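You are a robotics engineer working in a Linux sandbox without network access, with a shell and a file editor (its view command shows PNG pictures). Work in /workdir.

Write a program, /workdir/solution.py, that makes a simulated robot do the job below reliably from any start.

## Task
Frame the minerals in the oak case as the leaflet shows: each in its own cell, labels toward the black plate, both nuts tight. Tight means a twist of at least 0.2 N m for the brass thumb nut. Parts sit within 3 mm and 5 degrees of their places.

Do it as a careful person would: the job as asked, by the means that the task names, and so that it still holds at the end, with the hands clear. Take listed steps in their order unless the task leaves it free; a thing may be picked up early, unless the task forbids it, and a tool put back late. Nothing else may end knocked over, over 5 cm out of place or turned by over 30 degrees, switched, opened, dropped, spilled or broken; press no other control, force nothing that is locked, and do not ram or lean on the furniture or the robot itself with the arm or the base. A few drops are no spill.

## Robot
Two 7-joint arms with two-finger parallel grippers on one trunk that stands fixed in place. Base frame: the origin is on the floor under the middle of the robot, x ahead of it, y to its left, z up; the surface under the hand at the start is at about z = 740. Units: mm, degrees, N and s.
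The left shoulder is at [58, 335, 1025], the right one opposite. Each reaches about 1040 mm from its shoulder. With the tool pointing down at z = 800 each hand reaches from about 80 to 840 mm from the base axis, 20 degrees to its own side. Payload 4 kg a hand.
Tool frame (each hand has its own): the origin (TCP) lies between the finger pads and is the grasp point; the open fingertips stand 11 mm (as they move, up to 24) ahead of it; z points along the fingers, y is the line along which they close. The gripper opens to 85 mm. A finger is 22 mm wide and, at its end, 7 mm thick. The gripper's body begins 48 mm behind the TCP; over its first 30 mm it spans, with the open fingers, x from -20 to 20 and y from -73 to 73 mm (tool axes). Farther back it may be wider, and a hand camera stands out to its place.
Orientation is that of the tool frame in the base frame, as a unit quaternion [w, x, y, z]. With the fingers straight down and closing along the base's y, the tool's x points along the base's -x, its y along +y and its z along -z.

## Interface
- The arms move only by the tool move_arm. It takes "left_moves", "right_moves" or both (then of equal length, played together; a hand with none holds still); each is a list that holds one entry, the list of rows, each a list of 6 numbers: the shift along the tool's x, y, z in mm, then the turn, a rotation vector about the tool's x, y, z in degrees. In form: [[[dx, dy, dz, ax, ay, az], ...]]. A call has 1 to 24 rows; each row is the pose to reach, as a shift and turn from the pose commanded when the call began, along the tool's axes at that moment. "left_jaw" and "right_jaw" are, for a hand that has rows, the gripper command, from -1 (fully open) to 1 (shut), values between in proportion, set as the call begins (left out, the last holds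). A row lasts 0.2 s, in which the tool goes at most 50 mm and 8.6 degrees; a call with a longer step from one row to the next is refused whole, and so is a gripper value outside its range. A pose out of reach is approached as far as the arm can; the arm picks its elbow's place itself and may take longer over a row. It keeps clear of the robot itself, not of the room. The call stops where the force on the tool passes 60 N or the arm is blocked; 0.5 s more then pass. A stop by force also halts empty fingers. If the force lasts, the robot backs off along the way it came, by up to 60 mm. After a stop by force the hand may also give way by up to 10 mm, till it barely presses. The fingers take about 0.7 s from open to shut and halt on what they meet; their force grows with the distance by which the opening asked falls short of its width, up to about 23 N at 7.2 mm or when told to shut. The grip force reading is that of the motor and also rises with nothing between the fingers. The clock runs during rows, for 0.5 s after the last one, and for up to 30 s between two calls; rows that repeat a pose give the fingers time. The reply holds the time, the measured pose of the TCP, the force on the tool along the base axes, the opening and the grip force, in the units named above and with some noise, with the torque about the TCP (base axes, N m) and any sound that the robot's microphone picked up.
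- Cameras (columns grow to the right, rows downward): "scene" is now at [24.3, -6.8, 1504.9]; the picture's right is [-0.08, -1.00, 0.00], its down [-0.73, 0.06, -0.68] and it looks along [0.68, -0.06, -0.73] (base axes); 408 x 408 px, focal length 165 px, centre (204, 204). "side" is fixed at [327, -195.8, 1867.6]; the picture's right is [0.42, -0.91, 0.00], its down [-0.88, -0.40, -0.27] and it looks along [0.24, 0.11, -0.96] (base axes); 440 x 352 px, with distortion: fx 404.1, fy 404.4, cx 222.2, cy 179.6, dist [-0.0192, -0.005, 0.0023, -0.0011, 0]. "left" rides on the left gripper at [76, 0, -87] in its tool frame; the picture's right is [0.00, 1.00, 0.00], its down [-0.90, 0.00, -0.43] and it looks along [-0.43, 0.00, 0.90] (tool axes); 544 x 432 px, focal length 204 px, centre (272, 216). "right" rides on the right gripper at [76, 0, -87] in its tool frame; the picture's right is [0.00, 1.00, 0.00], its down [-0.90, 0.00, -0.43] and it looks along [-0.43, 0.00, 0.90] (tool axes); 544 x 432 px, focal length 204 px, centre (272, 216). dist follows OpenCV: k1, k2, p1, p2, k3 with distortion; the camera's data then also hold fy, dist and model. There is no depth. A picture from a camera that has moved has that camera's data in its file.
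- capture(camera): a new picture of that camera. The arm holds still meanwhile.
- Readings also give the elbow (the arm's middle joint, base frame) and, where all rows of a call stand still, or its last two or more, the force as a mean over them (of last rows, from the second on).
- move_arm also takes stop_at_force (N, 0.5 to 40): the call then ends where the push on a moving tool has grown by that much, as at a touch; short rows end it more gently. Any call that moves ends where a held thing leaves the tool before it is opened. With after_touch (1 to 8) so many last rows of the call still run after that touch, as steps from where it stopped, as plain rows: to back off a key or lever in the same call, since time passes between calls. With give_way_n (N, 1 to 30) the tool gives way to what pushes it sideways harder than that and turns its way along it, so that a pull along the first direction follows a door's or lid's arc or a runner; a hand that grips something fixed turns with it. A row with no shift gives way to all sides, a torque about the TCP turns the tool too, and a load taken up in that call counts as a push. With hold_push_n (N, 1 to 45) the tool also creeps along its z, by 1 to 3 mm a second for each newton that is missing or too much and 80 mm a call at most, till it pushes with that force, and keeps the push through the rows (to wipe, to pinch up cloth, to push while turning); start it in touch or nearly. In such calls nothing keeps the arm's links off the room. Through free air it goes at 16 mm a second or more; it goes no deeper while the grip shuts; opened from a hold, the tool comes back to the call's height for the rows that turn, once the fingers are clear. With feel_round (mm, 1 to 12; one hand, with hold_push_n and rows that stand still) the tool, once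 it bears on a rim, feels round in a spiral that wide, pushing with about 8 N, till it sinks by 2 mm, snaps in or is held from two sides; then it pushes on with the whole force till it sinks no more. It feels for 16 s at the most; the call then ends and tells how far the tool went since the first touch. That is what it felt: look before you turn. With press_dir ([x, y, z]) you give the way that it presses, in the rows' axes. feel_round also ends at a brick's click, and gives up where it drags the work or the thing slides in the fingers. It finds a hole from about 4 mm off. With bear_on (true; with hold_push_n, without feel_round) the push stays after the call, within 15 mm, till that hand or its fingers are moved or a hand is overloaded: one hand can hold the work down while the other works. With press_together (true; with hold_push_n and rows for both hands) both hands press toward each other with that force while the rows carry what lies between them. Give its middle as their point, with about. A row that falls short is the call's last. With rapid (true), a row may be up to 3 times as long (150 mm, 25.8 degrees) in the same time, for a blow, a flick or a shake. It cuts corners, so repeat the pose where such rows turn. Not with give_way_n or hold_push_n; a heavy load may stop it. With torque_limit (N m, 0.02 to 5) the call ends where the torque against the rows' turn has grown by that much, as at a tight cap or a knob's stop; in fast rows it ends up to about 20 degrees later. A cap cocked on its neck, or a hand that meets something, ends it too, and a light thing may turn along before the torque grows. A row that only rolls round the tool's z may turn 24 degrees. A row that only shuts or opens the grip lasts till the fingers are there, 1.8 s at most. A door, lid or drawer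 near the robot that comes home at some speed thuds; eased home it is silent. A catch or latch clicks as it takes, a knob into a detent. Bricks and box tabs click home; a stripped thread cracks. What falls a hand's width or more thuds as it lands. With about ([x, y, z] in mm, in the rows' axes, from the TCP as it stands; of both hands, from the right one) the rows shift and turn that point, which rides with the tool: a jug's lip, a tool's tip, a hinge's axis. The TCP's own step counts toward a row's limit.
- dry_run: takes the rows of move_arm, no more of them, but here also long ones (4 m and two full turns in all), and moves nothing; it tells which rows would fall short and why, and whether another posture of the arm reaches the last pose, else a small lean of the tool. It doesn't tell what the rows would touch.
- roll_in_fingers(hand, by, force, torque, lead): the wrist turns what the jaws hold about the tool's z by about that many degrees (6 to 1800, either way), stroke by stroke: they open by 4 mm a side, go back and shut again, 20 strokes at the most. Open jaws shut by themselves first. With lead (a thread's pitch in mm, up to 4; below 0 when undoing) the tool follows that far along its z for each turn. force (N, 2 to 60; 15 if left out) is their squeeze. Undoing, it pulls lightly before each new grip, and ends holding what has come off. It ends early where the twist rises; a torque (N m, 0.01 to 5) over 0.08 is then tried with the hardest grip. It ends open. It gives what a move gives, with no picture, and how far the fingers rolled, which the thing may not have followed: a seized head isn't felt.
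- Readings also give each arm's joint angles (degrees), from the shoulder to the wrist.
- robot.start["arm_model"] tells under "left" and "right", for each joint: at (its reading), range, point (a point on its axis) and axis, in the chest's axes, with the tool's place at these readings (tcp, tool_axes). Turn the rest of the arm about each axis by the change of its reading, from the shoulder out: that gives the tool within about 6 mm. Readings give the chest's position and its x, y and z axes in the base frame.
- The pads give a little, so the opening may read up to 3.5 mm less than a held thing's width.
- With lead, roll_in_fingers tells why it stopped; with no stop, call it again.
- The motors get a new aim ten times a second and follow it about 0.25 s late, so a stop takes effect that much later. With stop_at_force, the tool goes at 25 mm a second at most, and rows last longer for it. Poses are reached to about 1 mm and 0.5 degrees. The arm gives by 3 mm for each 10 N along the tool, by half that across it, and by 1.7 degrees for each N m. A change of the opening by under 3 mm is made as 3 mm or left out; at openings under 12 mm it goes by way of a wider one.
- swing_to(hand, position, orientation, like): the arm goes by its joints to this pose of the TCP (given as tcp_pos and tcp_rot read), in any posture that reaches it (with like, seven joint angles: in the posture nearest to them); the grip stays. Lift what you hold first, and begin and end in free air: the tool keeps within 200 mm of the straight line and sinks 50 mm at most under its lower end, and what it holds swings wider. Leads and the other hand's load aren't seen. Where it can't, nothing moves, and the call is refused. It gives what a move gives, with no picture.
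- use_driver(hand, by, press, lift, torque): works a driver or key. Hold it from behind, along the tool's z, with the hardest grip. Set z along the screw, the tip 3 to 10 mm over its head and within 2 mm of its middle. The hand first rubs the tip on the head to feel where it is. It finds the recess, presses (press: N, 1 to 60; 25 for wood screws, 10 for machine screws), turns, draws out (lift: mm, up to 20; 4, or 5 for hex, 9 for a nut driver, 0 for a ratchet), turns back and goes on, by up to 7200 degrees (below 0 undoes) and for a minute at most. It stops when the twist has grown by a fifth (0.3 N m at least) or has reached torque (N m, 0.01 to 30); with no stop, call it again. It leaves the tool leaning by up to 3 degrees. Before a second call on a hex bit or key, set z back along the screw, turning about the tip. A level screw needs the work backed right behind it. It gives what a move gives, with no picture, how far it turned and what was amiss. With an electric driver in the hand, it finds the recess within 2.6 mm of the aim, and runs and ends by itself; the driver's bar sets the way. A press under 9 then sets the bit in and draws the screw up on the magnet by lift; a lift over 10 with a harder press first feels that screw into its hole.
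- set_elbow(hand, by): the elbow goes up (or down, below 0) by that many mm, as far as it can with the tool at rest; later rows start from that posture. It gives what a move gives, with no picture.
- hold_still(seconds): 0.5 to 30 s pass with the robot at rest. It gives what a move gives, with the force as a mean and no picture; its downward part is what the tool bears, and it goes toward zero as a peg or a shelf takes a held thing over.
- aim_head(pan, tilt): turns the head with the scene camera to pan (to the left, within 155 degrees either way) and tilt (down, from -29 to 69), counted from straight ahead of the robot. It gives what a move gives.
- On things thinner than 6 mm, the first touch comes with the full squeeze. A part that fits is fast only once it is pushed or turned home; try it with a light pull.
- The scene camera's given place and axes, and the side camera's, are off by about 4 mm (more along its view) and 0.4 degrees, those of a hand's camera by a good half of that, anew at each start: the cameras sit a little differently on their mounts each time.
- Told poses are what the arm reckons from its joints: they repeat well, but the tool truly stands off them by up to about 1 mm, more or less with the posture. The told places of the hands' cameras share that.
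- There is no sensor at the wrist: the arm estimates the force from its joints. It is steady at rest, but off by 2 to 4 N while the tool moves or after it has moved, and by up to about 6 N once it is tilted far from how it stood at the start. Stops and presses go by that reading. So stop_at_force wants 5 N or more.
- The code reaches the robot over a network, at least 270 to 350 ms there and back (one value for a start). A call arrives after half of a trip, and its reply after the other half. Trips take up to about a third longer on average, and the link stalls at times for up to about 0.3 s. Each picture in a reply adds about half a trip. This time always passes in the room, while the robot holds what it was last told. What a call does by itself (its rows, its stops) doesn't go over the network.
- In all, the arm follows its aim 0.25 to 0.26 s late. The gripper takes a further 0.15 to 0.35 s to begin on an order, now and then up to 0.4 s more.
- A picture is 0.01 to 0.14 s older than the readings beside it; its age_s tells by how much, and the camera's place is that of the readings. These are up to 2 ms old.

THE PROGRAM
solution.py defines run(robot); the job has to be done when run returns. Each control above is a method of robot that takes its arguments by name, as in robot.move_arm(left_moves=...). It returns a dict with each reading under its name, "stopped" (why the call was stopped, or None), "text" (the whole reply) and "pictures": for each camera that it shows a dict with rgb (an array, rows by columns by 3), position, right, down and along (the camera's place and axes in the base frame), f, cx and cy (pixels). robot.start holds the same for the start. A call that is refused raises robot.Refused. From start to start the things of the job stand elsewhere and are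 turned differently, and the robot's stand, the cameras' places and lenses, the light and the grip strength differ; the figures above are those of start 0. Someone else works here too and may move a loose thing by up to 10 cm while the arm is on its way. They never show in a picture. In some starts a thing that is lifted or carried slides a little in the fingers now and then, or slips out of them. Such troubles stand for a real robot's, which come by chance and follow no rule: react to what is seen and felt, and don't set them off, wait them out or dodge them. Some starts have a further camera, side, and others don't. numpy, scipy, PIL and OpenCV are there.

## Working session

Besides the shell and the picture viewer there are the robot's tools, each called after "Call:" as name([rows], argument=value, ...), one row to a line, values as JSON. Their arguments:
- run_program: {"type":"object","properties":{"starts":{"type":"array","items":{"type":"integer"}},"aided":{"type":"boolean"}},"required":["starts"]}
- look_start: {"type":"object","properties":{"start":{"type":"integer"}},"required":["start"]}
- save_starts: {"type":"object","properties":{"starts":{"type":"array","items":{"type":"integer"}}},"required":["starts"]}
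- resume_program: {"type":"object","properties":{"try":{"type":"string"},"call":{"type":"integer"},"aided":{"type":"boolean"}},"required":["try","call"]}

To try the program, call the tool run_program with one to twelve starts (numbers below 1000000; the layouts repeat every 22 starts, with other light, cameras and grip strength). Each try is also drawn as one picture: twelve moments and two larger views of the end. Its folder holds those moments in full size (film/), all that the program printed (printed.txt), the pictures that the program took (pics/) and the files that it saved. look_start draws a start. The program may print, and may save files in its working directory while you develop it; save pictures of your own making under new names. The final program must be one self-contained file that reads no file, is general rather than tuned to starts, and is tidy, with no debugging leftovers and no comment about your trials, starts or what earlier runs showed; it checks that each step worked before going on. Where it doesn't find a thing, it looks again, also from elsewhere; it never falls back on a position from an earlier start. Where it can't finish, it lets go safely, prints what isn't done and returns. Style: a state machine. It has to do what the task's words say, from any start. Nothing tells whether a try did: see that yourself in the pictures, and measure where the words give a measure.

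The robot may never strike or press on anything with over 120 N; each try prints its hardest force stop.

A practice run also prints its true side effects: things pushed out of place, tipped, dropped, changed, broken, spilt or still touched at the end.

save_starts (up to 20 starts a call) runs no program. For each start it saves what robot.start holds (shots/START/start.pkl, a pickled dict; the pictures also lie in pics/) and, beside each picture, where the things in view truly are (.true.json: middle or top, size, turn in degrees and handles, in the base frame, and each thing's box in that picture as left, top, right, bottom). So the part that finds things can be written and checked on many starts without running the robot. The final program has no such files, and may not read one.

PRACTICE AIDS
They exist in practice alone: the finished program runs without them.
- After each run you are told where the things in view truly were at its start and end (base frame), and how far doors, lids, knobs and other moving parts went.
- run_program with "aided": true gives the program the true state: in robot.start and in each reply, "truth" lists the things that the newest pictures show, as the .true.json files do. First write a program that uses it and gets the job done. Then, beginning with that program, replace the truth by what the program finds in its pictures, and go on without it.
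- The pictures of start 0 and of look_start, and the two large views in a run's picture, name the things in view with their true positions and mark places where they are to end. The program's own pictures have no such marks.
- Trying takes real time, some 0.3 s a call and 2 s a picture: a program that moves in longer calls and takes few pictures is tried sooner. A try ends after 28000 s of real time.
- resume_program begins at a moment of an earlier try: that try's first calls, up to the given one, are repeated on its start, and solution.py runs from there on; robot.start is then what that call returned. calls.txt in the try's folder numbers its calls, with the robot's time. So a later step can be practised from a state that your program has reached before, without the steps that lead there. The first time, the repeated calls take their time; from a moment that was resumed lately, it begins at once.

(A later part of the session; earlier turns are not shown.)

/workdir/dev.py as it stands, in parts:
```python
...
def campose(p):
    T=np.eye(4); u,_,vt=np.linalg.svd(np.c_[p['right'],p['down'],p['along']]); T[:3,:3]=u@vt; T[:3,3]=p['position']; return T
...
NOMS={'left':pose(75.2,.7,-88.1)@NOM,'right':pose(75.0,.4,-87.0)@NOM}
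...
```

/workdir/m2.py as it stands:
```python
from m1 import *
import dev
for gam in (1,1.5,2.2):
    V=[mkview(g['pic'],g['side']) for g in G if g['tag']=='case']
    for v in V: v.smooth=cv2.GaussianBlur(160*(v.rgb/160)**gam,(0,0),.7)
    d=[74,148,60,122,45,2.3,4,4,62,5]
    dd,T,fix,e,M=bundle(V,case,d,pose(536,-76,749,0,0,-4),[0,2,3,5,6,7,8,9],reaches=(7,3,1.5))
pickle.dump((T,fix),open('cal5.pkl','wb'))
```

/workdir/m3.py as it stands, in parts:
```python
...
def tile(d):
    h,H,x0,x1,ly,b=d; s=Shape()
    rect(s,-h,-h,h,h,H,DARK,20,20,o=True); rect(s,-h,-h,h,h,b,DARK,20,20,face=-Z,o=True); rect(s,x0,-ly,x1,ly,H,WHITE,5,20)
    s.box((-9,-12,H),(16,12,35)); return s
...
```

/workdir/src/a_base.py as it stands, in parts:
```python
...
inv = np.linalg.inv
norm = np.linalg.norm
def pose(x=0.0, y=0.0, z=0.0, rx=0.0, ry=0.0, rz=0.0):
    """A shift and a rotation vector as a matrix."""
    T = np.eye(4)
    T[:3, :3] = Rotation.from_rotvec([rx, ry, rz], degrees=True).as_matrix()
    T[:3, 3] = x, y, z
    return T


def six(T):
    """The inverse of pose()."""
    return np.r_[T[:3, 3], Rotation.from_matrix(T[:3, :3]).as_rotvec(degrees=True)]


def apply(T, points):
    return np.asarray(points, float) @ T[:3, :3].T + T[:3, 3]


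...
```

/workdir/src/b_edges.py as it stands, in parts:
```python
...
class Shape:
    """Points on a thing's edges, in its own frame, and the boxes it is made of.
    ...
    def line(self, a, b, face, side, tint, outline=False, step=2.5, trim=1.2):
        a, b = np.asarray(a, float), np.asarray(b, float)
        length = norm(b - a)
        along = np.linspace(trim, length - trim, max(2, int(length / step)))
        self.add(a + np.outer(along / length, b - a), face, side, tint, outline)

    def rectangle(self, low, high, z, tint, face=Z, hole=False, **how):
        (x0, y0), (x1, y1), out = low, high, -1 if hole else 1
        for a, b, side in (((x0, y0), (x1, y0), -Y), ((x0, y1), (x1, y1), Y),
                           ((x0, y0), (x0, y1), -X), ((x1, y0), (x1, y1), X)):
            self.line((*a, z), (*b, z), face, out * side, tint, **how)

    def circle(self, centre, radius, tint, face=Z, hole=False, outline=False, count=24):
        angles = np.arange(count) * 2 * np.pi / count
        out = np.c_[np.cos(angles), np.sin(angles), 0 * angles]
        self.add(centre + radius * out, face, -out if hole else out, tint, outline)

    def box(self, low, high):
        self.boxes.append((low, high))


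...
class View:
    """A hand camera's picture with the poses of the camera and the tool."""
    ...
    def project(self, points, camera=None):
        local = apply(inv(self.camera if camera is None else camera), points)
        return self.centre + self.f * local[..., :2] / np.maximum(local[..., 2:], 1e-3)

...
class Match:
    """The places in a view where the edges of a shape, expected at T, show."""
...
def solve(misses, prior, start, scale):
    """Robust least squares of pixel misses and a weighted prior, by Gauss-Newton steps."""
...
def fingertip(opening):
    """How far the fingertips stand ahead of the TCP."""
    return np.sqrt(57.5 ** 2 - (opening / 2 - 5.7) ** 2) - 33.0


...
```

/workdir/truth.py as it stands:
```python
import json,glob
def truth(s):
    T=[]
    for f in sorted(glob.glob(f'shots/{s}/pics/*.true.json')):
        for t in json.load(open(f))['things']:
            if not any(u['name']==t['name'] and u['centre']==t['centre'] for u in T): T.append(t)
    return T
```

View /workdir/v/a.png

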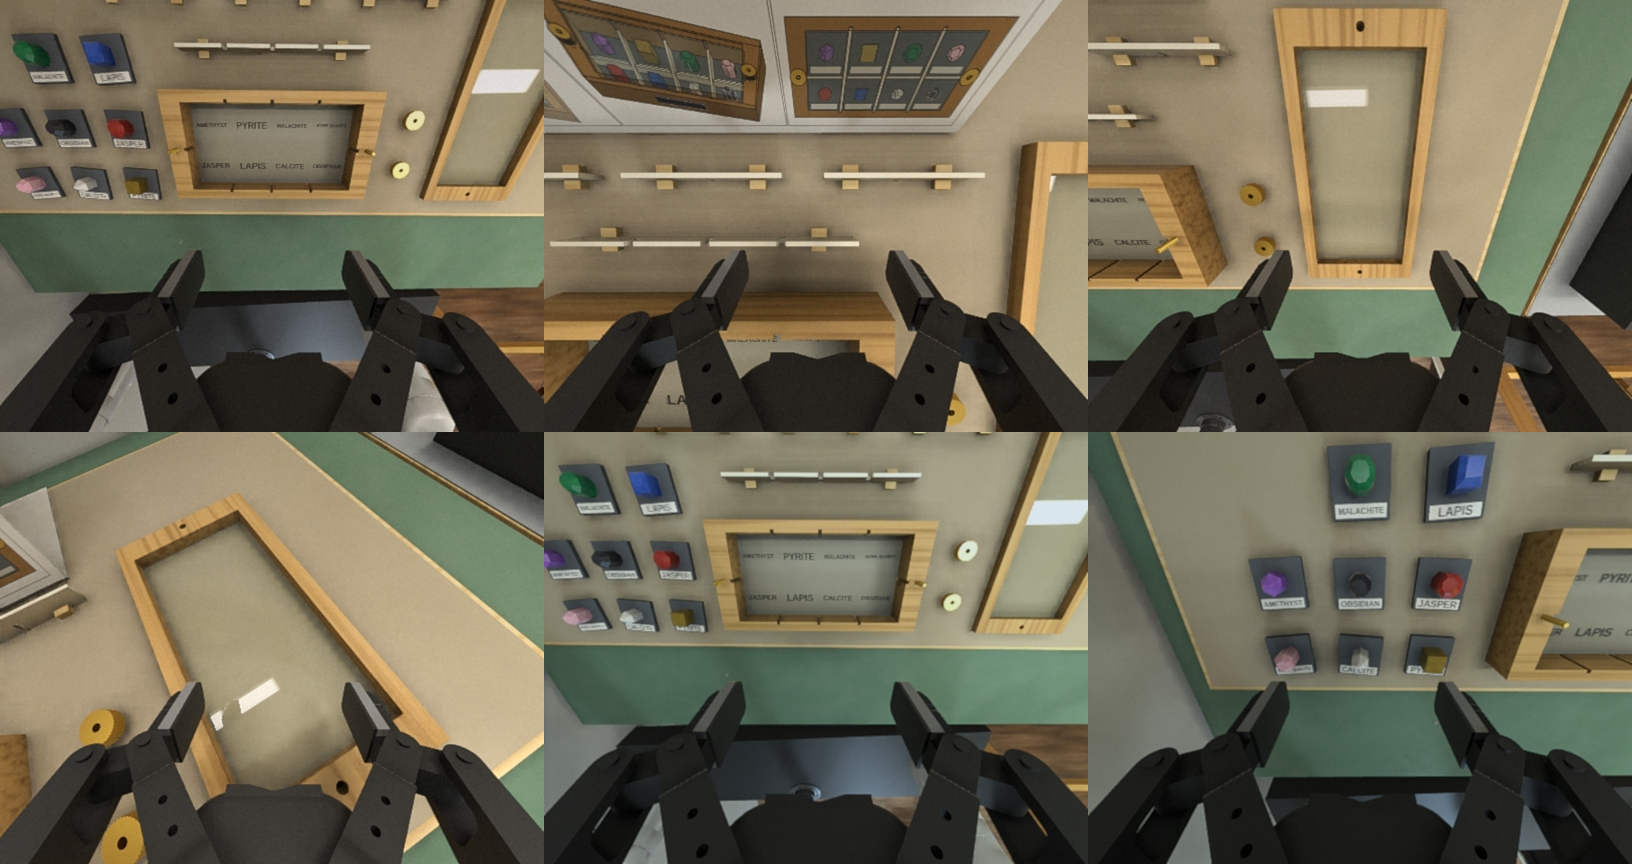

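```bash
cd /workdir && python3 -c "
from dev import *
from truth import *
for s in list(range(26))+[44,45]:
    S=pickle.load(open(f'shots/{s}/start.pkl','rb'))
    o=[]
    for h in ('left','right'):
        p=S['pictures'][h]; q=S[h+'_tcp_rot']
        T=np.eye(4); T[:3,:3]=Rotation.from_quat([*q[1:],q[0]]).as_matrix(); T[:3,3]=S[h+'_tcp_pos']
        m=inv(T)@campose(p)
        o.append((p['rgb'].shape[:2],round(p['f'],1),p['cx'],p['cy'],'dist' in p,six(inv(NOMS[h])@m).round(1).tolist()))
    c=[t for t in truth(s) if 'oak spec' in t['name']][0]
    print(s,o[0],o[1][1],o[1][-1],c['centre'],c['yaw']+90,c['foot_top_z'][0],S['chest position'][2],'side' in S['pictures'])
print(S['pictures']['left'].keys())
"
```

```text
0 ((432, 544), 204.3, 272.0, 216.0, False, [0.3, -0.0, 0.1, -0.1, -0.0, -0.0]) 204.3 [0.0, -0.1, 0.1, -0.0, -0.0, -0.1] [563.0, -104.0, 784.0] 1.0 749.0 1024.6 True
1 ((432, 544), 204.3, 272.0, 216.0, False, [-0.1, -0.1, 0.0, -0.0, 0.0, -0.0]) 204.3 [-0.0, -0.1, 0.0, -0.1, 0.1, -0.0] [546.0, -33.0, 784.0] -2.0 749.0 1024.8 True
2 ((432, 544), 204.3, 272.0, 216.0, False, [-0.2, -0.3, 0.2, 0.0, 0.0, -0.0]) 204.3 [-0.1, -0.1, 0.0, -0.0, -0.0, 0.0] [641.0, 111.0, 784.0] 9.0 749.0 1024.9 True
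3 ((432, 544), 204.3, 272.0, 216.0, False, [-0.1, -0.1, 0.1, 0.0, -0.1, -0.1]) 204.3 [-0.2, -0.0, -0.1, 0.1, -0.1, -0.1] [560.0, -52.0, 784.0] 4.0 749.0 1024.8 True
4 ((432, 544), 204.3, 272.0, 216.0, False, [-0.1, 0.2, -0.1, -0.1, 0.0, 0.0]) 204.3 [0.1, 0.1, -0.1, -0.1, 0.0, 0.1] [546.0, -133.0, 784.0] -1.0 749.0 1024.8 True
5 ((432, 544), 204.3, 272.0, 216.0, False, [0.1, 0.3, 0.1, 0.0, -0.0, 0.0]) 204.3 [-0.0, -0.1, 0.3, -0.1, -0.0, -0.0] [536.0, -76.0, 784.0] -4.0 749.0 1024.8 True
6 ((432, 544), 204.3, 272.0, 216.0, False, [-0.1, -0.0, 0.1, -0.0, 0.0, -0.0]) 204.3 [-0.1, -0.1, 0.2, -0.1, 0.0, 0.0] [575.0, -107.0, 784.0] -2.0 749.0 1024.7 True
7 ((432, 544), 204.3, 272.0, 216.0, False, [0.1, 0.2, -0.3, 0.0, -0.0, -0.0]) 204.3 [0.1, 0.1, -0.0, -0.0, -0.1, -0.0] [556.0, -62.0, 784.0] 4.0 749.0 1024.7 True
8 ((432, 544), 204.3, 272.0, 216.0, False, [0.1, 0.0, -0.1, 0.1, 0.0, 0.0]) 204.3 [0.2, -0.0, -0.1, 0.1, 0.0, 0.2] [603.0, -32.0, 784.0] -13.0 749.0 1024.8 True
9 ((432, 544), 204.3, 272.0, 216.0, False, [0.2, 0.2, 0.1, 0.0, -0.1, 0.2]) 204.3 [-0.2, -0.1, 0.4, 0.0, -0.1, 0.2] [606.0, -47.0, 784.0] -2.0 749.0 1024.7 True
10 ((432, 544), 204.3, 272.0, 216.0, False, [-0.2, -0.1, -0.2, -0.1, -0.1, -0.1]) 204.3 [0.1, -0.3, 0.1, -0.1, -0.1, -0.0] [580.0, 38.0, 784.0] 7.0 749.0 1024.8 True
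11 ((432, 544), 204.3, 272.0, 216.0, False, [-0.0, 0.5, -0.1, 0.1, 0.0, -0.0]) 204.3 [-0.2, -0.1, -0.0, 0.0, 0.1, 0.0] [562.0, -66.0, 784.0] 7.0 749.0 1024.9 True
12 ((432, 544), 204.3, 272.0, 216.0, False, [0.1, 0.1, 0.3, -0.0, -0.0, -0.1]) 204.3 [-0.2, 0.0, -0.1, -0.0, 0.0, -0.0] [568.0, -82.0, 784.0] -4.0 749.0 1024.7 True
13 ((432, 544), 204.3, 272.0, 216.0, False, [-0.3, -0.2, 0.0, -0.0, 0.0, 0.0]) 204.3 [0.2, 0.2, -0.2, 0.0, -0.0, 0.1] [593.0, -171.0, 784.0] -5.0 749.0 1024.8 True
14 ((432, 544), 204.3, 272.0, 216.0, False, [-0.1, -0.1, -0.1, 0.1, -0.0, 0.0]) 204.3 [-0.1, 0.1, 0.5, 0.1, -0.1, 0.0] [582.0, -71.0, 784.0] 1.0 749.0 1024.8 True
15 ((432, 544), 204.3, 272.0, 216.0, False, [-0.1, -0.1, 0.0, -0.1, 0.0, 0.1]) 204.3 [0.0, -0.2, -0.3, -0.1, 0.0, 0.1] [561.0, -51.0, 784.0] -3.0 749.0 1025.0 True
16 ((432, 544), 204.3, 272.0, 216.0, False, [0.2, -0.1, -0.3, -0.0, -0.0, 0.0]) 204.3 [-0.3, -0.2, -0.2, -0.1, -0.0, 0.0] [576.0, -52.0, 784.0] -11.0 749.0 1024.7 True
17 ((432, 544), 204.3, 272.0, 216.0, False, [0.1, 0.2, 0.0, 0.1, 0.0, -0.1]) 204.3 [0.1, -0.2, -0.2, -0.0, -0.0, -0.1] [587.0, -118.0, 784.0] -1.0 749.0 1024.7 True
18 ((432, 544), 204.3, 272.0, 216.0, False, [0.3, -0.3, 0.1, 0.0, -0.0, -0.0]) 204.3 [0.1, 0.2, 0.0, 0.1, 0.1, -0.1] [530.0, -116.0, 784.0] -10.0 749.0 1024.7 True
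19 ((432, 544), 204.3, 272.0, 216.0, False, [0.3, 0.1, 0.1, -0.0, 0.0, -0.0]) 204.3 [0.0, 0.1, -0.0, -0.1, 0.0, 0.0] [579.0, -140.0, 784.0] 0.0 749.0 1024.8 True
20 ((432, 544), 204.3, 272.0, 216.0, False, [-0.4, -0.0, -0.1, -0.0, -0.0, 0.1]) 204.3 [0.1, -0.3, -0.2, 0.1, -0.1, 0.1] [565.0, 28.0, 784.0] 6.0 749.0 1024.7 True
21 ((432, 544), 204.3, 272.0, 216.0, False, [0.0, -0.0, 0.1, 0.0, 0.2, 0.0]) 204.3 [-0.0, 0.3, -0.2, 0.1, 0.2, -0.0] [591.0, -118.0, 784.0] -5.0 749.0 1024.9 True
22 ((432, 544), 204.3, 272.0, 216.0, False, [0.1, 0.1, -0.2, 0.0, 0.1, 0.0]) 204.3 [-0.3, -0.2, 0.0, 0.0, 0.1, -0.0] [563.0, -104.0, 784.0] 1.0 749.0 1024.9 True
23 ((432, 544), 204.3, 272.0, 216.0, False, [0.1, -0.0, -0.1, 0.0, 0.1, -0.0]) 204.3 [-0.2, -0.0, -0.2, -0.0, 0.1, -0.0] [546.0, -33.0, 784.0] -2.0 749.0 1024.8 True
24 ((432, 544), 204.3, 272.0, 216.0, False, [0.0, 0.1, -0.1, -0.0, -0.0, 0.0]) 204.3 [0.1, 0.2, 0.1, -0.0, 0.0, 0.0] [641.0, 111.0, 784.0] 9.0 749.0 1024.9 True
25 ((432, 544), 204.3, 272.0, 216.0, False, [-0.0, 0.1, 0.0, 0.0, -0.0, 0.0]) 204.3 [0.1, 0.0, 0.2, 0.0, -0.1, 0.0] [560.0, -52.0, 784.0] 4.0 749.0 1024.9 True
44 ((432, 544), 204.3, 272.0, 216.0, False, [0.3, 0.0, -0.1, 0.0, 0.0, -0.0]) 204.3 [-0.2, -0.2, 0.3, -0.1, -0.0, 0.0] [563.0, -104.0, 784.0] 1.0 749.0 1024.8 True
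45 ((432, 544), 204.3, 272.0, 216.0, False, [0.3, -0.0, 0.0, -0.0, -0.0, 0.0]) 204.3 [0.0, -0.3, 0.1, -0.0, 0.0, 0.0] [546.0, -33.0, 784.0] -2.0 749.0 1024.8 True
dict_keys(['position', 'right', 'down', 'along', 'f', 'cx', 'cy', 'age_s', 'rgb'])
```

```bash
cd /workdir && mkdir -p old && mv c1.py c2.py e1.py e2.py e3.py lib0.py lib1.py m2.py m3.py m4.py m5.py old/ && cat >> src/a_base.py <<'EOF'
def frame(axes, origin):
    """The pose with the nearest true rotation to these x, y and z axes."""
    u, _, vt = np.linalg.svd(np.transpose(axes))
    T = pose(*origin)
    T[:3, :3] = u @ vt
    return T


def about(point, turn):
    """A turn (a rotation vector) about a point."""
    T = np.eye(4)
    T[:3, :3] = cv2.Rodrigues(np.radians(np.asarray(turn, float)))[0]
    T[:3, 3] = point - T[:3, :3] @ point
    return T


def gap(A, B):
    """The distance and the angle between two poses."""
    step = six(inv(A) @ B)
    return norm(step[:3]), norm(step[3:])


EOF
cat > src/d_arm.py <<'EOF'
# ----------------------------------------------------------------------------
# The arms
# ----------------------------------------------------------------------------

DOWN = pose(rx=180)          # fingers down, the camera on the far side
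FULLY_OPEN = 85.0


class Chain:
    """An arm's joints, after the model that the robot tells."""

    def __init__(self, model, chest):
        self.at, self.limits = np.array(model["at"]), np.array(model["range"])
        self.points = apply(chest, model["point"])
        self.axes = np.array(model["axis"]) @ chest[:3, :3].T
        self.axes /= norm(self.axes, axis=1, keepdims=True)
        self.tool = chest @ frame(model["tool_axes"], model["tcp"])
        self.shoulder, elbow, wrist = self.points[1::2]
        self.wrist = apply(inv(self.tool), wrist)
        self.length = norm(elbow - self.shoulder) + norm(wrist - elbow)

    def slack(self, tool):
        """How much farther the arm could stretch than this pose needs."""
        return self.length - norm(apply(tool, self.wrist) - self.shoulder)

    def forward(self, joints):
        T, points, axes = np.eye(4), [], []
        for point, axis, turn in zip(self.points, self.axes, joints - self.at):
            points.append(apply(T, point))
            axes.append(T[:3, :3] @ axis)
            T = T @ about(point, axis * turn)
        return T @ self.tool, np.array(points), np.array(axes)

    def posture(self, tool):
        """The joint angles that reach a pose with the elbow on top, or None."""
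        ahead = apply(tool, self.wrist) - self.shoulder
        joints = np.array([self.axes[0, 2] * np.degrees(np.arctan2(ahead[1], ahead[0])), 45, 0, 70, 0, 60, 0])
        free = [0, 1, 3, 4, 5, 6]
        for _ in range(40):
            T, points, axes = self.forward(joints)
            miss = np.r_[tool[:3, 3] - T[:3, 3], 5 * six(tool @ inv(T))[3:]]
            if norm(miss) < 0.5:
                room = np.minimum(joints - self.limits[:, 0], self.limits[:, 1] - joints)
                return joints if room.min() > 4 else None
            slopes = np.c_[np.radians(np.cross(axes, T[:3, 3] - points)), 5 * axes][free].T
            step = np.linalg.solve(slopes.T @ slopes + 0.02 * np.eye(6), slopes.T @ miss)
            joints[free] += step * min(1, 20 / np.abs(step).max())
            joints[3] = max(joints[3], 3)
        return None


class Arm:
    """One arm with its gripper and camera."""

    def __init__(self, robot, side):
        self.robot, self.side = robot, side
        start = robot.start
        self.chain = Chain(start["arm_model"][side], frame(start["chest axes"], start["chest position"]))
        self.read(start)
        self.told_mount = inv(self.tool) @ camera_pose(start["pictures"][side])
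        self.mount = self.told_mount

    def read(self, reply):
        w, x, y, z = reply[self.side + "_tcp_rot"]
        self.tool = pose(*reply[self.side + "_tcp_pos"], *Rotation.from_quat([x, y, z, w]).as_rotvec(degrees=True))
        self.joints = np.array(reply[self.side + "_joint angles"])
        self.force = np.array(reply[self.side + "_ft_force"])
        self.opening = reply[self.side + "_gripper_width"]
        self.stopped, self.text = reply["stopped"], reply["text"]

    def play(self, rows, opening=None, **options):
        if opening is not None:
            options[self.side + "_jaw"] = float(np.clip(1 - 2 * opening / FULLY_OPEN, -1, 1))
        options[self.side + "_moves"] = [np.asarray(rows, float).tolist()]
        self.read(self.robot.move_arm(**options))

    def move(self, target, step=30.0, rest=0, **options):
        """Goes straight to a pose in rows of at most step mm, and rests there for some rows."""
        way = six(inv(self.tool) @ target)
        count = max(norm(way[:3]) / step, norm(way[3:]) / min(8.0, step / 3), 1)
        count = min(int(np.ceil(count)), 24 - rest)
        self.play([way * min(1, (i + 1) / count) for i in range(count + rest)], **options)

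    def jaws(self, opening):
        self.play(np.zeros((5, 6)), opening)

    def swing(self, target):
        """Goes to a pose through free air by the joints, and ends with the elbow on top."""
        x, y, z, w = Rotation.from_matrix(target[:3, :3]).as_quat()
        self.read(self.robot.swing_to(hand=self.side, position=target[:3, 3].tolist(), orientation=[w, x, y, z],
                                      like=self.chain.posture(target).tolist()))

    def look(self):
        picture = self.robot.capture(camera=self.side)["pictures"][self.side]
        self.tool = camera_pose(picture) @ inv(self.told_mount)
        return View(picture, self.tool, self.mount, self.opening)


def camera_pose(picture):
    return frame([picture["right"], picture["down"], picture["along"]], picture["position"])


EOF
cat > src/c_parts.py <<'EOF'
# ----------------------------------------------------------------------------
# The kit. The case's frame lies in the middle of its underside, x away from the
# black plate and y to the left; each part's frame lies in its underside too.
# ----------------------------------------------------------------------------

OUTER, INNER = np.array([74.0, 148.0]), np.array([60.0, 122.0])
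FLOOR, RIM, STUD_TOP, STUD_Y = 6.0, 46.0, 71.0, 136.0
SLOT_YS = (-62.0, 0.0, 62.0)
DIVIDER_HEIGHT, LONG_HALF, SHORT_HALF = 22.0, 125.25, 63.25
TILE_HALF, TILE_HEIGHT, STONE_X, STONE_TOP = 27.5, 8.0, 4.0, 37.0
FRONT_HEIGHT = 14.0
NUT_RADIUS, NUT_HEIGHT = 13.0, 15.0

OAK, WHITE, DARK, BRASS = (1, 0, -0.5), (0.2, 0.3, 0.5), (-0.4, -0.4, -0.2), (0.5, 0.5, -1)


def add_walls(shape, height):
    (x, y), (inner_x, inner_y) = OUTER, INNER + 0.8
    for low, high in (((inner_x, -y), (x, y)), ((-x, -y), (-inner_x, y)),
                      ((-x, inner_y), (x, y)), ((-x, -y), (x, -inner_y))):
        shape.box((*low, 0), (*high, height - 0.1))


def case_shape():
    shape = Shape()
    shape.rectangle(-OUTER, OUTER, RIM, OAK)
    x, y = INNER
    ends = [-y, *(slot + side for slot in SLOT_YS for side in (-2.5, 2.5)), y]
    for sign in (1, -1):
        for a, b in zip(ends[::2], ends[1::2]):
            shape.line((sign * x, a, RIM), (sign * x, b, RIM), Z, -sign * X, OAK)
        for side in (1, -1):
            shape.line((side * 2.5, sign * y, RIM), (side * x, sign * y, RIM), Z, -sign * Y, OAK)
            shape.line((side * 2.5, sign * y, RIM), (side * 2.5, sign * (y + 4), RIM), Z, -side * X, OAK)
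            for slot in SLOT_YS:
                edge = slot + side * 2.5
                shape.line((sign * x, edge, RIM), (sign * (x + 4), edge, RIM), Z, -side * Y, OAK)
        shape.box((-3, sign * STUD_Y - 3, RIM), (3, sign * STUD_Y + 3, STUD_TOP))
    add_walls(shape, RIM)
    return shape


def divider_shape(half, notches=()):
    """A divider along y, known by its white top."""
    shape = Shape()
    ends = [-half, *(notch + side for notch in notches for side in (-3.75, 3.75)), half]
    for a, b in zip(ends[::2], ends[1::2]):
        shape.rectangle((-2, a), (2, b), DIVIDER_HEIGHT, WHITE)
    shape.box((-2, -half, 0), (2, half, DIVIDER_HEIGHT - 0.1))
    return shape


def tile_shape():
    shape = Shape()
    corner = np.array([TILE_HALF, TILE_HALF])
    shape.rectangle(-corner, corner, TILE_HEIGHT, DARK, outline=True, trim=3)
    shape.rectangle(-corner, corner, 0, DARK, face=-Z, outline=True, trim=3)
    shape.rectangle((-25.5, -24.25), (-13.7, 24.25), TILE_HEIGHT, WHITE)
    shape.box((STONE_X - 15, -13, TILE_HEIGHT), (STONE_X + 15, 13, STONE_TOP))
    return shape


def front_shape():
    shape = Shape()
    shape.rectangle(-OUTER, OUTER, FRONT_HEIGHT, OAK)
    shape.rectangle(-INNER, INNER, FRONT_HEIGHT, OAK, hole=True)
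    for sign in (1, -1):
        shape.circle((0, sign * STUD_Y, FRONT_HEIGHT), 3.7, OAK, hole=True, count=12)
    add_walls(shape, FRONT_HEIGHT)
    return shape


def nut_shape():
    shape = Shape()
    shape.circle((0, 0, NUT_HEIGHT), NUT_RADIUS, BRASS, outline=True, count=48)
    shape.circle((0, 0, 4), NUT_RADIUS, BRASS, face=-Z, outline=True, count=48)
    shape.circle((0, 0, NUT_HEIGHT), 3, (0.5, 0.5, 0), hole=True)
    return shape


CASE, TILE, FRONT, NUT = case_shape(), tile_shape(), front_shape(), nut_shape()
LONG_DIVIDER, SHORT_DIVIDER = divider_shape(LONG_HALF, SLOT_YS), divider_shape(SHORT_HALF)


EOF
cat >> src/b_edges.py <<'EOF'
def calibrate(views, told_mount, shape, T):
    """Finds the camera's true mount and the pose of a level thing from views from several sides.

    The unknowns are the thing's place and yaw, the mount's error, and a small error of the arm in each view.
    """
    spread = np.r_[10, 10, 10, 5, [2.5] * 3, [0.3] * 3, np.tile([0.25] * 3 + [0.04] * 3, len(views))]
    value = np.zeros(len(spread))

    def unpack(v):
        mount = told_mount @ pose(*v[4:10])
        cameras = [view.tool @ pose(*error) @ mount for view, error in zip(views, v[10:].reshape(-1, 6))]
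        return T @ pose(*v[:3], rz=v[3]), mount, cameras

    def misses(v):
        placed, _, cameras = unpack(v)
        return np.concatenate([match.misses(placed, camera) for match, camera in zip(matches, cameras)])

    for reach in (8, 5, 3, 1.5):
        placed, _, cameras = unpack(value)
        for view, camera in zip(views, cameras):
            view.camera = camera
        matches = [Match(view, shape, placed, reach) for view in views]
        value = solve(misses, lambda v: v / spread, value, 0.4 * reach)
    share = (np.abs(misses(value)) < 0.7).sum() / max(1, sum(match.expected for match in matches))
    return *unpack(value)[:2], share


EOF
cat > xlib.py <<'EOF'
# ---- development helpers ----
import pickle, base64, time
np.set_printoptions(suppress=True, precision=2, linewidth=200)
LOG=[]
class Spy:
    def __init__(s, robot, n=0): s.r=robot; s.start=robot.start; s.Refused=robot.Refused; s.n=n; s.last=robot.start
    def __getattr__(s, name):
        f=getattr(s.r,name)
        def g(**kw):
            s.n+=1; rep=f(**kw); s.last=rep
            return rep
        return g
def say(a,tag=''):
    rep=a.robot.last
    extra=[l for l in a.text.split('\n') if l.split(':')[0] not in rep and not l.startswith(('left_','right_','chest','head','time'))]
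    print(f'#{a.robot.n}',tag,a.side[0],rep.get('time'),a.tool[:3,3],six(a.tool@DOWN)[3:],'F',a.force,'Tq',rep.get(a.side+'_ft_torque'),'w',a.opening,rep.get(a.side+'_finger_force'),a.joints.round().astype(int),a.stopped or '',extra or '')
def shot(a,tag=''):
    v=a.look(); LOG.append(dict(tag=tag,side=a.side,rgb=v.rgb.astype(np.uint8),tool=v.tool,mount=a.mount,w=a.opening,n=a.robot.n)); return v
def savelog(): pickle.dump(LOG,open('log.pkl','wb'))
def thing(robot,name):
    return [pose(t['centre'][0],t['centre'][1],749,rz=t['yaw']+90) for t in robot.start['truth'] if t['name'].startswith(name)]
def keep(name,robot,**st):
    arms=[v for v in st.values() if isinstance(v,Arm)]
    for a in arms: a.robot=None
    pickle.dump((robot.n,{k:(('arm',{**v.__dict__,'chain':v.chain.__dict__}) if isinstance(v,Arm) else v) for k,v in st.items()}),open(name+'.pkl','wb'))
    for a in arms: a.robot=robot
    print('kept',name,robot.n)
def restore(robot):
    n,st=pickle.loads(base64.b64decode(STATE)); robot=Spy(robot,n)
    for k,v in st.items():
        if isinstance(v,tuple) and len(v)==2 and isinstance(v[0],str) and v[0]=='arm':
            a=Arm.__new__(Arm); a.__dict__.update(v[1]); c=Chain.__new__(Chain); c.__dict__.update(v[1]['chain']); a.chain=c; a.robot=robot; st[k]=a
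    return robot,st
EOF
cat > xb.py <<'EOF'
import sys,base64
s=''.join(open('src/'+f).read() for f in ('a_base.py','b_edges.py','c_parts.py','d_arm.py'))+open('xlib.py').read()
if len(sys.argv)>2: s+='STATE=%r\n'%base64.b64encode(open(sys.argv[2],'rb').read())
s+=open(sys.argv[1]).read()
open('solution.py','w').write(s); compile(s,'s','exec')
EOF
cat > dev.py <<'EOF'
import pickle,glob,json,os
from PIL import Image
for _f in ('a_base.py','b_edges.py','c_parts.py','d_arm.py','e_find.py'):
    if os.path.exists('src/'+_f): exec(compile(open('src/'+_f).read(),_f,'exec'))
campose=camera_pose
a=np.radians(25.48)
NOM=np.eye(4); NOM[:3,:3]=np.c_[[0,1,0],[-np.cos(a),0,-np.sin(a)],[-np.sin(a),0,np.cos(a)]]
NOMS={'left':pose(75.2,.7,-88.1)@NOM,'right':pose(75.0,.4,-87.0)@NOM}
def mkview(p,side,w=85.1,fix=np.zeros(6)):
    v=View(p,campose(p)@inv(NOMS[side]),NOMS[side]@pose(*fix),w); v.side=side; return v
def logview(g,mount=None):
    v=View(dict(rgb=g['rgb'],f=204.3,cx=272,cy=216),g['tool'],g['mount'] if mount is None else mount,g['w']); v.side=g['side']; return v
def loadpic(f):
    p=json.load(open(f[:-4]+'.json')); p['rgb']=np.array(Image.open(f).convert('RGB')); return p
def draw(view,items,s=3,crop=None):
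    im=cv2.resize(view.rgb,None,fx=s,fy=s,interpolation=cv2.INTER_CUBIC).clip(0,255).astype(np.uint8)
    for m,T in items:
        if not len(m.points): continue
        r=m.misses(T); uv=view.project(apply(T,m.points))
        for q,e in zip(uv,r):
            cv2.circle(im,tuple(np.round(((q+.5)*s-.5)*8).astype(int)),8,(0,255,0) if abs(e)<.7 else (255,0,0),-1,cv2.LINE_AA,3)
    if crop: im=im[crop[1]*s:crop[3]*s,crop[0]*s:crop[2]*s]
    return im
def sheet(ims,cols,out='v/a.png'):
    h=max(i.shape[0] for i in ims); w=max(i.shape[1] for i in ims)
    W=np.zeros((h*((len(ims)+cols-1)//cols),w*cols,3),np.uint8)
    for k,i in enumerate(ims): W[h*(k//cols):h*(k//cols)+i.shape[0],w*(k%cols):w*(k%cols)+i.shape[1]]=i
    cv2.imwrite(out,W[...,::-1])
def ld(f): return pickle.load(open(f,'rb'))
np.set_printoptions(suppress=True,precision=2,linewidth=200)
EOF
cat > x1.py <<'EOF'
def run(robot):
    robot=Spy(robot)
    L,R=Arm(robot,'left'),Arm(robot,'right')
    C0=thing(robot,'oak spec')[0]
    print(L.chain.length,L.chain.wrist)
    for a,sg in((L,1),(R,-1)):
        T=pose(350,sg*380,1030)@DOWN
        print(a.chain.posture(T)); a.swing(T); say(a,'park'); print(a.text)
    st={}
    for a,sg in((R,-1),(L,1)):
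        V=[]
        for yaw,lean in ((0,0),(80,0),(80,25),(0,30),(-80,25),(-80,0)):
            for extra in range(0,45,3):
                d=C0[:3,3]-a.chain.shoulder; ax=np.cross(Z,d); ax/=norm(ax)
                T=about(apply(C0,(0,0,RIM)),-ax*(lean+extra))@C0@pose(z=RIM+115,rz=yaw)@pose(x=-45)@DOWN
                if a.chain.slack(T)>20 and a.chain.posture(T) is not None: break
            a.swing(T); say(a,'cal'); print('   err',six(inv(T)@a.tool),a.chain.posture(T).round())
            t0=a.tool; a.play(np.zeros((1,6))); print('   creep',six(inv(t0)@a.tool)); t0=a.tool
            V.append(shot(a,'cal')); print('   pic',six(inv(t0)@a.tool))
        t=time.time(); C,m,share=calibrate(V,a.told_mount,CASE,C0); a.mount=m
        print('cal',six(C),six(inv(a.told_mount)@m),share,time.time()-t); st['C'+a.side[0]]=C
        a.swing(pose(350,sg*380,1030)@DOWN)
    keep('cal',robot,L=L,R=R,things={t['name']+str(i):pose(t['centre'][0],t['centre'][1],749,rz=t['yaw']+90) for i,t in enumerate(robot.start['truth'])},**st)
    savelog()
EOF
python3 xb.py x1.py && python3 -c "
from dev import *
import time
S=ld('shots/0/start.pkl')
class R: start=S
for sd in('left','right'):
    a=Arm(R,sd); t=time.time()
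    for T in (pose(563,-104,900,rz=90)@DOWN,pose(563,-104,900,rz=-90)@DOWN,pose(743,-100,760,ry=-20)@DOWN,pose(350,0,1030)@DOWN):
        print(a.chain.slack(T),a.chain.posture(T))
    print(time.time()-t,a.chain.length)
"
```

```text
40.88502402124641 [  40.65   57.03    0.     41.02    0.     82.   -130.64]
41.19884781593839 [40.65 57.04  0.   41.    0.   81.96 49.33]
10.485606349859609 [ 36.55  77.74   0.    23.83  13.24  62.76 -41.03]
190.5916084783047 [ 48.49  18.86   0.    86.49   0.    74.65 -48.5 ]
0.008382320404052734 735.2452659068929
151.27212235764534 [24.05 39.82  0.   76.27 -0.01 63.94 65.97]
150.9264211899182 [  24.07   39.8     0.     76.31    0.     63.89 -114.06]
111.02282820846676 [ 21.62  60.26   0.    65.21  12.27  36.45 -30.34]
191.1163069687782 [ 48.52  18.89   0.    86.46   0.    74.65 -48.51]
0.00612640380859375 735.183749732334
```

Call:
run_program(starts=[2], aided=true)

```text
start 2: the program ran to its end; ended at 99 s after 40 calls; force stops 0; side effects: none; picture: runs/008_start2/film.png
truly, at the start (base frame, mm): oak specimen case middle [641.0, 111.0, 784.0], turned -81.0 degrees; long divider middle [764.0, 131.0, 760.0], turned -81.0 degrees; short divider middle [793.0, 297.0, 760.0], turned -81.0 degrees; short divider middle [818.0, 139.0, 760.0], turned -81.0 degrees; short divider middle [843.0, -19.0, 760.0], turned -81.0 degrees; amethyst specimen middle [601.0, 511.0, 767.0], turned -78.0 degrees; pyrite specimen middle [541.0, 323.0, 766.0], turned -85.0 degrees; malachite specimen middle [701.0, 438.0, 766.0], turned -79.0 degrees; rose quartz specimen middle [514.0, 497.0, 767.0], turned -76.0 degrees; jasper specimen middle [628.0, 337.0, 766.0], turned -83.0 degrees; lapis specimen middle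 [715.0, 351.0, 766.0], turned -77.0 degrees; calcite specimen middle [527.0, 410.0, 767.0], turned -86.0 degrees; obsidian specimen middle [614.0, 424.0, 767.0], turned -80.0 degrees; glazed oak front middle [754.0, -220.0, 756.0], turned 9.0 degrees; brass thumb nut middle [640.0, -107.0, 756.0], turned -81.0 degrees; brass thumb nut middle [714.0, -95.0, 756.0], turned -81.0 degrees
truly, at the end (base frame, mm): oak specimen case middle [641.0, 111.0, 784.0], turned -81.0 degrees; long divider middle [764.0, 131.0, 760.0], turned -81.0 degrees; short divider middle [793.0, 297.0, 760.0], turned -81.0 degrees; short divider middle [818.0, 139.0, 760.0], turned -81.0 degrees; short divider middle [843.0, -19.0, 760.0], turned -81.0 degrees; amethyst specimen middle [601.0, 511.0, 767.0], turned -78.0 degrees; pyrite specimen middle [541.0, 323.0, 766.0], turned -85.0 degrees; malachite specimen middle [701.0, 438.0, 766.0], turned -79.0 degrees; rose quartz specimen middle [514.0, 497.0, 767.0], turned -76.0 degrees; jasper specimen middle [628.0, 337.0, 766.0], turned -83.0 degrees; lapis specimen middle [715.0, 351.0, 766.0], turned -77.0 degrees; calcite specimen middle [527.0, 410.0, 767.0], turned -86.0 degrees; obsidian specimen middle [614.0, 424.0, 767.0], turned -80.0 degrees; glazed oak front middle [754.0, -220.0, 756.0], turned 9.0 degrees; brass thumb nut middle [640.0, -107.0, 756.0], turned -81.0 degrees; brass thumb nut middle [714.0, -95.0, 756.0], turned -81.0 degrees

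#18 cal r 50.6 [611.8 142.5 910.4] [  9.05  -2.57 -70.83] F [-1.1 -0.4  0.8] Tq [0.21, -0.15, -0.1] w 85.1 0.1 [  41   60    1   33   -1   78 -111]  
   err [-0.07  0.2   0.41 -0.22 -0.09 -0.01] [  41.   60.    0.   33.    0.   78. -112.]
   creep [-0.29 -0.12 -0.17  0.09 -0.07  0.  ]
   pic [-0.04 -0.05  0.15 -0.01 -0.   -0.  ]
cal [640.57 110.8  748.86   0.     0.     9.05] [ 1.1  -1.97  4.03 -0.19  0.34 -0.09] 0.9959839357429718 0.42783355712890625
#22 cal l 62.9 [596.6 103.9 909.3] [ 0.11 -0.    9.06] F [-2.2  0.3  0.5] Tq [-0.07, -0.16, -0.31] w 85.1 0.1 [ 23  43   0  67   0  69 -32]  
   err [ 0.04  0.07  0.7   0.11  0.01 -0.06] [ 23.  43.   0.  68.   0.  69. -32.]
   creep [ 0.21 -0.07 -0.9  -0.   -0.   -0.  ]
   pic [-0.34  0.18  0.15 -0.03  0.03  0.01]
#25 cal l 69.5 [640.1  65.7 910.2] [ 0.13 -0.13 89.19] F [-0.4  0.9 -0.8] Tq [-0.28, 0.09, -0.22] w 85.1 0.1 [  25   52    1   50   -1   78 -113]  
   err [-0.31 -0.11 -0.2   0.    0.16 -0.19] [  24.   52.    0.   51.    0.   78. -113.]
   creep [ 0.1  -0.    0.1  -0.   -0.    0.08]
   pic [-0.08  0.36 -0.33 -0.01 -0.03 -0.01]
#28 cal l 74.7 [593.2  84.3 905.2] [-24.93 -11.51  87.57] F [-0.9 -0.6  0.8] Tq [0.03, -0.19, 0.0] w 85.1 0.1 [  28   31    3   99    2   26 -116]  
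   err [ 0.32 -0.52  0.35  0.12  0.24 -0.05] [  26.   31.    0.   99.    4.   26. -118.]
   creep [0.02 0.14 0.17 0.   0.   0.  ]
   pic [-0.19  0.35 -0.31 -0.02  0.03  0.05]
#31 cal l 80.9 [547.6 122.9 875.4] [-13.11 -27.03   8.93] F [-0.7  0.4 -0.4] Tq [0.0, -0.34, -0.11] w 85.1 0.0 [ 23  27  -1 117  16   6 -49]  
   err [-0.02 -0.04 -0.34 -0.08 -0.04 -0.17] [ 24.  27.   0. 117.  11.   6. -44.]
   creep [-0.04  0.15  0.26  0.14  0.02 -0.08]
   pic [-0.16  0.02 -0.22 -0.02 -0.06  0.03]
#34 cal l 88.8 [583.  170.2 887.1] [  6.65 -25.73 -69.55] F [-0.7 -1.2  0.5] Tq [0.07, -0.26, -0.11] w 85.1 0.0 [ 16  28   1 108  -8  19  63]  
   err [-0.22  0.4  -0.35  0.02 -0.12 -0.24] [ 15.  28.   0. 108.  -7.  19.  62.]
   creep [-0.03  0.03  0.09 -0.   -0.    0.  ]
   pic [-0.43 -0.05 -0.36 -0.02  0.06  0.06]
#37 cal l 93.9 [625.9 153.9 909.5] [ -0.     0.24 -71.04] F [-0.4 -0.3  0.5] Tq [0.09, -0.14, -0.1] w 85.1 0.1 [18 45  1 64 -1 71 54]  
   err [-0.48  0.31  0.5  -0.13 -0.19  0.04] [17. 45.  0. 65.  0. 71. 54.]
   creep [ 0.03 -0.09 -0.4   0.07  0.09 -0.  ]
   pic [ 0.14  0.13 -0.42  0.06 -0.07  0.03]
cal [640.37 111.34 748.18   0.     0.     9.06] [ 1.28 -1.78  1.17 -0.02 -0.17  0.11] 0.9960462287104623 0.4245896339416504
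kept cal 40
```

```bash
cd /workdir && cp runs/008_start2/cal.pkl s2cal.pkl && cat >> xlib.py <<'EOF'
def hand_div(side,off,pitch,roll=0,tip=6):
    tip+=11*np.sin(np.radians(abs(pitch)))
    return pose(y=off,z=tip)@pose(rz=90*side)@pose(ry=-pitch)@pose(z=8)@pose(rx=roll)@pose(z=-8)@DOWN@pose(z=-fingertip(4))
def up(T,h): return pose(z=h)@T
def pick_div(a,P,shape,H,roll_H=None):
    G=H if roll_H is None else roll_H
    a.swing(up(P@G,110)); a.jaws(22); say(a,'over')
    v=shot(a,'div'); P,sh=fit([v],shape,P,(3,3,0,0,0,2)); print('fit1',six(P),sh)
    a.move(up(P@G,35),rest=2); say(a,'near')
    v=shot(a,'div'); P,sh=fit([v],shape,P,(1,1,0,0,0,.5),(3,1.5)); print('fit2',six(P),sh)
    a.move(P@G,step=8,rest=1,stop_at_force=10); say(a,'down')
    a.jaws(0); say(a,'shut'); shot(a,'shut')
    a.move(up(a.tool,6),step=2,rest=1); say(a,'lift6')
    a.move(up(a.tool,25),step=5,rest=2); say(a,'lift')
    v=shot(a,'held'); Q,sh=fit([v],shape,v.tool@inv(H),(.7,2,2,2,.3,.5)); held=inv(v.tool)@Q; print('held',six(H@held),sh)
    return held
def servo(a,C,shape,held,goal,h,n=3):
    for i in range(n):
        v=shot(a,'servo')
        Q,s1=fit([v],shape,v.tool@held,(.4,1,.7,.7,.1,.2),(3,1.5)); held=inv(v.tool)@Q
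        C,s2=fit([v],CASE,C,(1,1,.4,0,0,.3),(3,1.5),[(Q,shape.boxes)])
        e=six(inv(C@up(goal,h))@Q); print('servo',e,round(s1,2),round(s2,2),six(C))
        if abs(e[:2]).max()<.2 and abs(e[5])<.06: break
        a.move(C@up(goal,h)@inv(held),rest=3); say(a,'corr')
    return C,held
EOF
cat > x2.py <<'EOF'
def run(robot):
    robot,st=restore(robot); L,R,C=st['L'],st['R'],st['Cl']; L.read(robot.start); R.read(robot.start)
    P=st['things']['long divider1']
    H=hand_div(-1,8,15)
    print(L.chain.slack(P@H))
    held=pick_div(L,P,LONG_DIVIDER,H)
    goal=pose(z=FLOOR)
    L.move(up(L.tool,45)); L.swing(C@up(goal,70)@inv(held)); say(L,'over')
    L.move(C@up(goal,43)@inv(held),rest=3); say(L,'hover')
    C,held=servo(L,C,LONG_DIVIDER,held,goal,43,4)
    keep('hover',robot,L=L,R=R,C=C,held=held,Cr=st['Cr'],things=st['things'])
    for d in (8,16,21):
        L.move(up(L.tool,-d),step=3,stop_at_force=6); say(L,'down'); print('  at',six(inv(C@goal)@L.tool@held))
        shot(L,'in')
        if L.stopped: break
    L.jaws(14); say(L,'open'); L.move(up(L.tool,60),step=10,rest=2); v=shot(L,'after')
    C,s2=fit([v],CASE,C,(1,1,.4,0,0,.3)); Q,s1=fit([v],LONG_DIVIDER,C@goal,(1,1,3,1,0,.5),blockers=[(C,CASE.boxes)]); print('after',six(C),six(inv(C@goal)@Q),s1,s2)
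    keep('long',robot,L=L,R=R,C=C,Cr=st['Cr'],things=st['things'])
    savelog()
EOF
python3 xb.py x2.py s2cal.pkl; tail -3 runs/008_start2/calls.txt
```

```text
38 94.9 s move_arm
39 95.3 s capture
40 99.1 s swing_to
```

Call:
resume_program(try="008_start2", call=40)

```text
start 2: the program ran to its end; ended at 146 s after 31 calls; force stops 0; side effects: none; picture: runs/009_start2/film.png
truly, at the start (base frame, mm): oak specimen case middle [641.0, 111.0, 784.0], turned -81.0 degrees; long divider middle [764.0, 131.0, 760.0], turned -81.0 degrees; short divider middle [793.0, 297.0, 760.0], turned -81.0 degrees; short divider middle [818.0, 139.0, 760.0], turned -81.0 degrees; short divider middle [843.0, -19.0, 760.0], turned -81.0 degrees; amethyst specimen middle [601.0, 511.0, 767.0], turned -78.0 degrees; pyrite specimen middle [541.0, 323.0, 766.0], turned -85.0 degrees; malachite specimen middle [701.0, 438.0, 766.0], turned -79.0 degrees; rose quartz specimen middle [514.0, 497.0, 767.0], turned -76.0 degrees; jasper specimen middle [628.0, 337.0, 766.0], turned -83.0 degrees; lapis specimen middle [715.0, 351.0, 766.0], turned -77.0 degrees; calcite specimen middle [527.0, 410.0, 767.0], turned -86.0 degrees; obsidian specimen middle [614.0, 424.0, 767.0], turned -80.0 degrees; glazed oak front middle [754.0, -220.0, 756.0], turned 9.0 degrees; brass thumb nut middle [640.0, -107.0, 756.0], turned -81.0 degrees; brass thumb nut middle [714.0, -95.0, 756.0], turned -81.0 degrees
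truly, at the end (base frame, mm): oak specimen case middle [641.0, 111.0, 784.0], turned -81.0 degrees; long divider middle [640.0, 111.0, 766.0], turned -81.0 degrees; short divider middle [793.0, 297.0, 760.0], turned -81.0 degrees; short divider middle [818.0, 139.0, 760.0], turned -81.0 degrees; short divider middle [843.0, -19.0, 760.0], turned -81.0 degrees; amethyst specimen middle [601.0, 511.0, 767.0], turned -78.0 degrees; pyrite specimen middle [541.0, 323.0, 766.0], turned -85.0 degrees; malachite specimen middle [701.0, 438.0, 766.0], turned -79.0 degrees; rose quartz specimen middle [514.0, 497.0, 767.0], turned -76.0 degrees; jasper specimen middle [628.0, 337.0, 766.0], turned -83.0 degrees; lapis specimen middle [715.0, 351.0, 766.0], turned -77.0 degrees; calcite specimen middle [527.0, 410.0, 767.0], turned -86.0 degrees; obsidian specimen middle [614.0, 424.0, 767.0], turned -80.0 degrees; glazed oak front middle [754.0, -220.0, 756.0], turned 9.0 degrees; brass thumb nut middle [640.0, -107.0, 756.0], turned -81.0 degrees; brass thumb nut middle [714.0, -95.0, 756.0], turned -81.0 degrees
4, -0.18, -0.26] w 3.9 18.5 [  8  70  -1  36 -14  70  76]  
#50 lift l 118.4 [762.1 144.6 811.2] [-10.63 -12.38 -80.51] F [-1.3  1.7 -0.4] Tq [-0.4, -0.28, -0.02] w 3.9 18.1 [  8  68  -1  34 -14  73  76]  
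held [0.08 0.3  0.04 1.33 0.01 0.17] 1.0
#53 over l 123.0 [637.6 125.  856.1] [-11.63 -13.51 -80.56] F [ 0.1  0.9 -0.1] Tq [-0.18, 0.1, -0.17] w 3.9 18.9 [ 11  47  -1  74 -18  55  79]  
#54 hover l 124.6 [638.5 127.2 829.2] [-11.63 -13.51 -80.56] F [-1.2  0.8  0.5] Tq [-0.2, 0.01, -0.06] w 3.9 18.3 [ 11  49  -1  75 -18  52  80]  
servo [ 0.8   1.75  0.17 -0.11  0.05  0.08] 1.0 1.0 [640.19 111.14 748.     0.     0.     9.08]
#56 corr l 126.8 [637.8 124.9 829.4] [-11.64 -13.52 -80.63] F [-0.3  0.2  0.2] Tq [0.09, -0.15, -0.02] w 3.9 18.6 [ 11  49  -2  75 -18  52  80]  
servo [-0.15 -0.34  0.22 -0.28 -0.03 -0.12] 1.0 1.0 [640.39 111.16 748.14   0.     0.     9.08]
#58 corr l 128.9 [637.8 124.8 829.1] [-11.26 -13.14 -80.59] F [-0.6  0.2  0.1] Tq [-0.06, -0.09, -0.21] w 3.9 18.8 [ 11  49  -1  75 -18  52  80]  
servo [-0.2  -0.2  -0.08 -0.01  0.01 -0.14] 1.0 1.0 [640.09 111.06 748.24   0.     0.     9.08]
#60 corr l 131.0 [638.4 125.2 828.8] [-11.25 -13.12 -80.11] F [-0.9 -0.1  0. ] Tq [0.08, -0.35, -0.11] w 3.9 19.1 [ 12  49  -1  75 -18  52  79]  
servo [ 0.7  -0.04 -0.65 -0.06  0.01  0.35] 1.0 1.0 [640.22 111.16 748.25   0.     0.     9.12]
#62 corr l 133.2 [637.6 125.3 829.9] [-11.26 -13.14 -80.59] F [-0.5 -0.1 -0.5] Tq [-0.06, -0.23, -0.07] w 3.9 18.1 [ 11  49  -1  75 -18  52  80]  
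kept hover 62
#63 down l 134.6 [637.8 125.6 822.2] [-11.51 -13.39 -80.57] F [-0.9  0.5  0.8] Tq [-0.29, -0.49, -0.1] w 3.9 18.4 [ 11  49  -2  76 -18  51  80]  
  at [ 0.02 -0.11 35.59 -0.45  0.04 -0.07]
#65 down l 137.1 [637.6 125.2 805. ] [-11.26 -13.13 -80.68] F [-0.6  0.9 -0.3] Tq [-0.14, -0.23, -0.06] w 3.9 17.8 [ 11  51  -2  76 -18  49  80]  
  at [-0.24 -0.28 18.3  -0.12  0.   -0.16]
#67 down l 140.2 [638.1 124.6 787. ] [-11.26 -13.01 -80.69] F [0.2 0.8 1.5] Tq [-0.07, -0.38, -0.16] w 3.9 18.2 [ 11  52  -2  76 -18  47  81] stopped in row 7 (left hand): the force on the tool changed by as much as was asked; the commanded pose now lies on the row's line, as far along as the tool got 
  at [ 0.12 -0.91  0.28 -0.03  0.08 -0.17]
#69 open l 142.9 [637.6 125.4 786.8] [-11.26 -13.01 -80.69] F [0.1 0.9 0.8] Tq [0.01, -0.23, -0.19] w 14.0 0.0 [ 11  52  -2  76 -18  47  81]  
after [640.11 111.16 748.05   0.     0.     9.09] [-0.33 -0.08  0.67 -0.15 -0.   -0.08] 1.0 1.0
kept long 71
```

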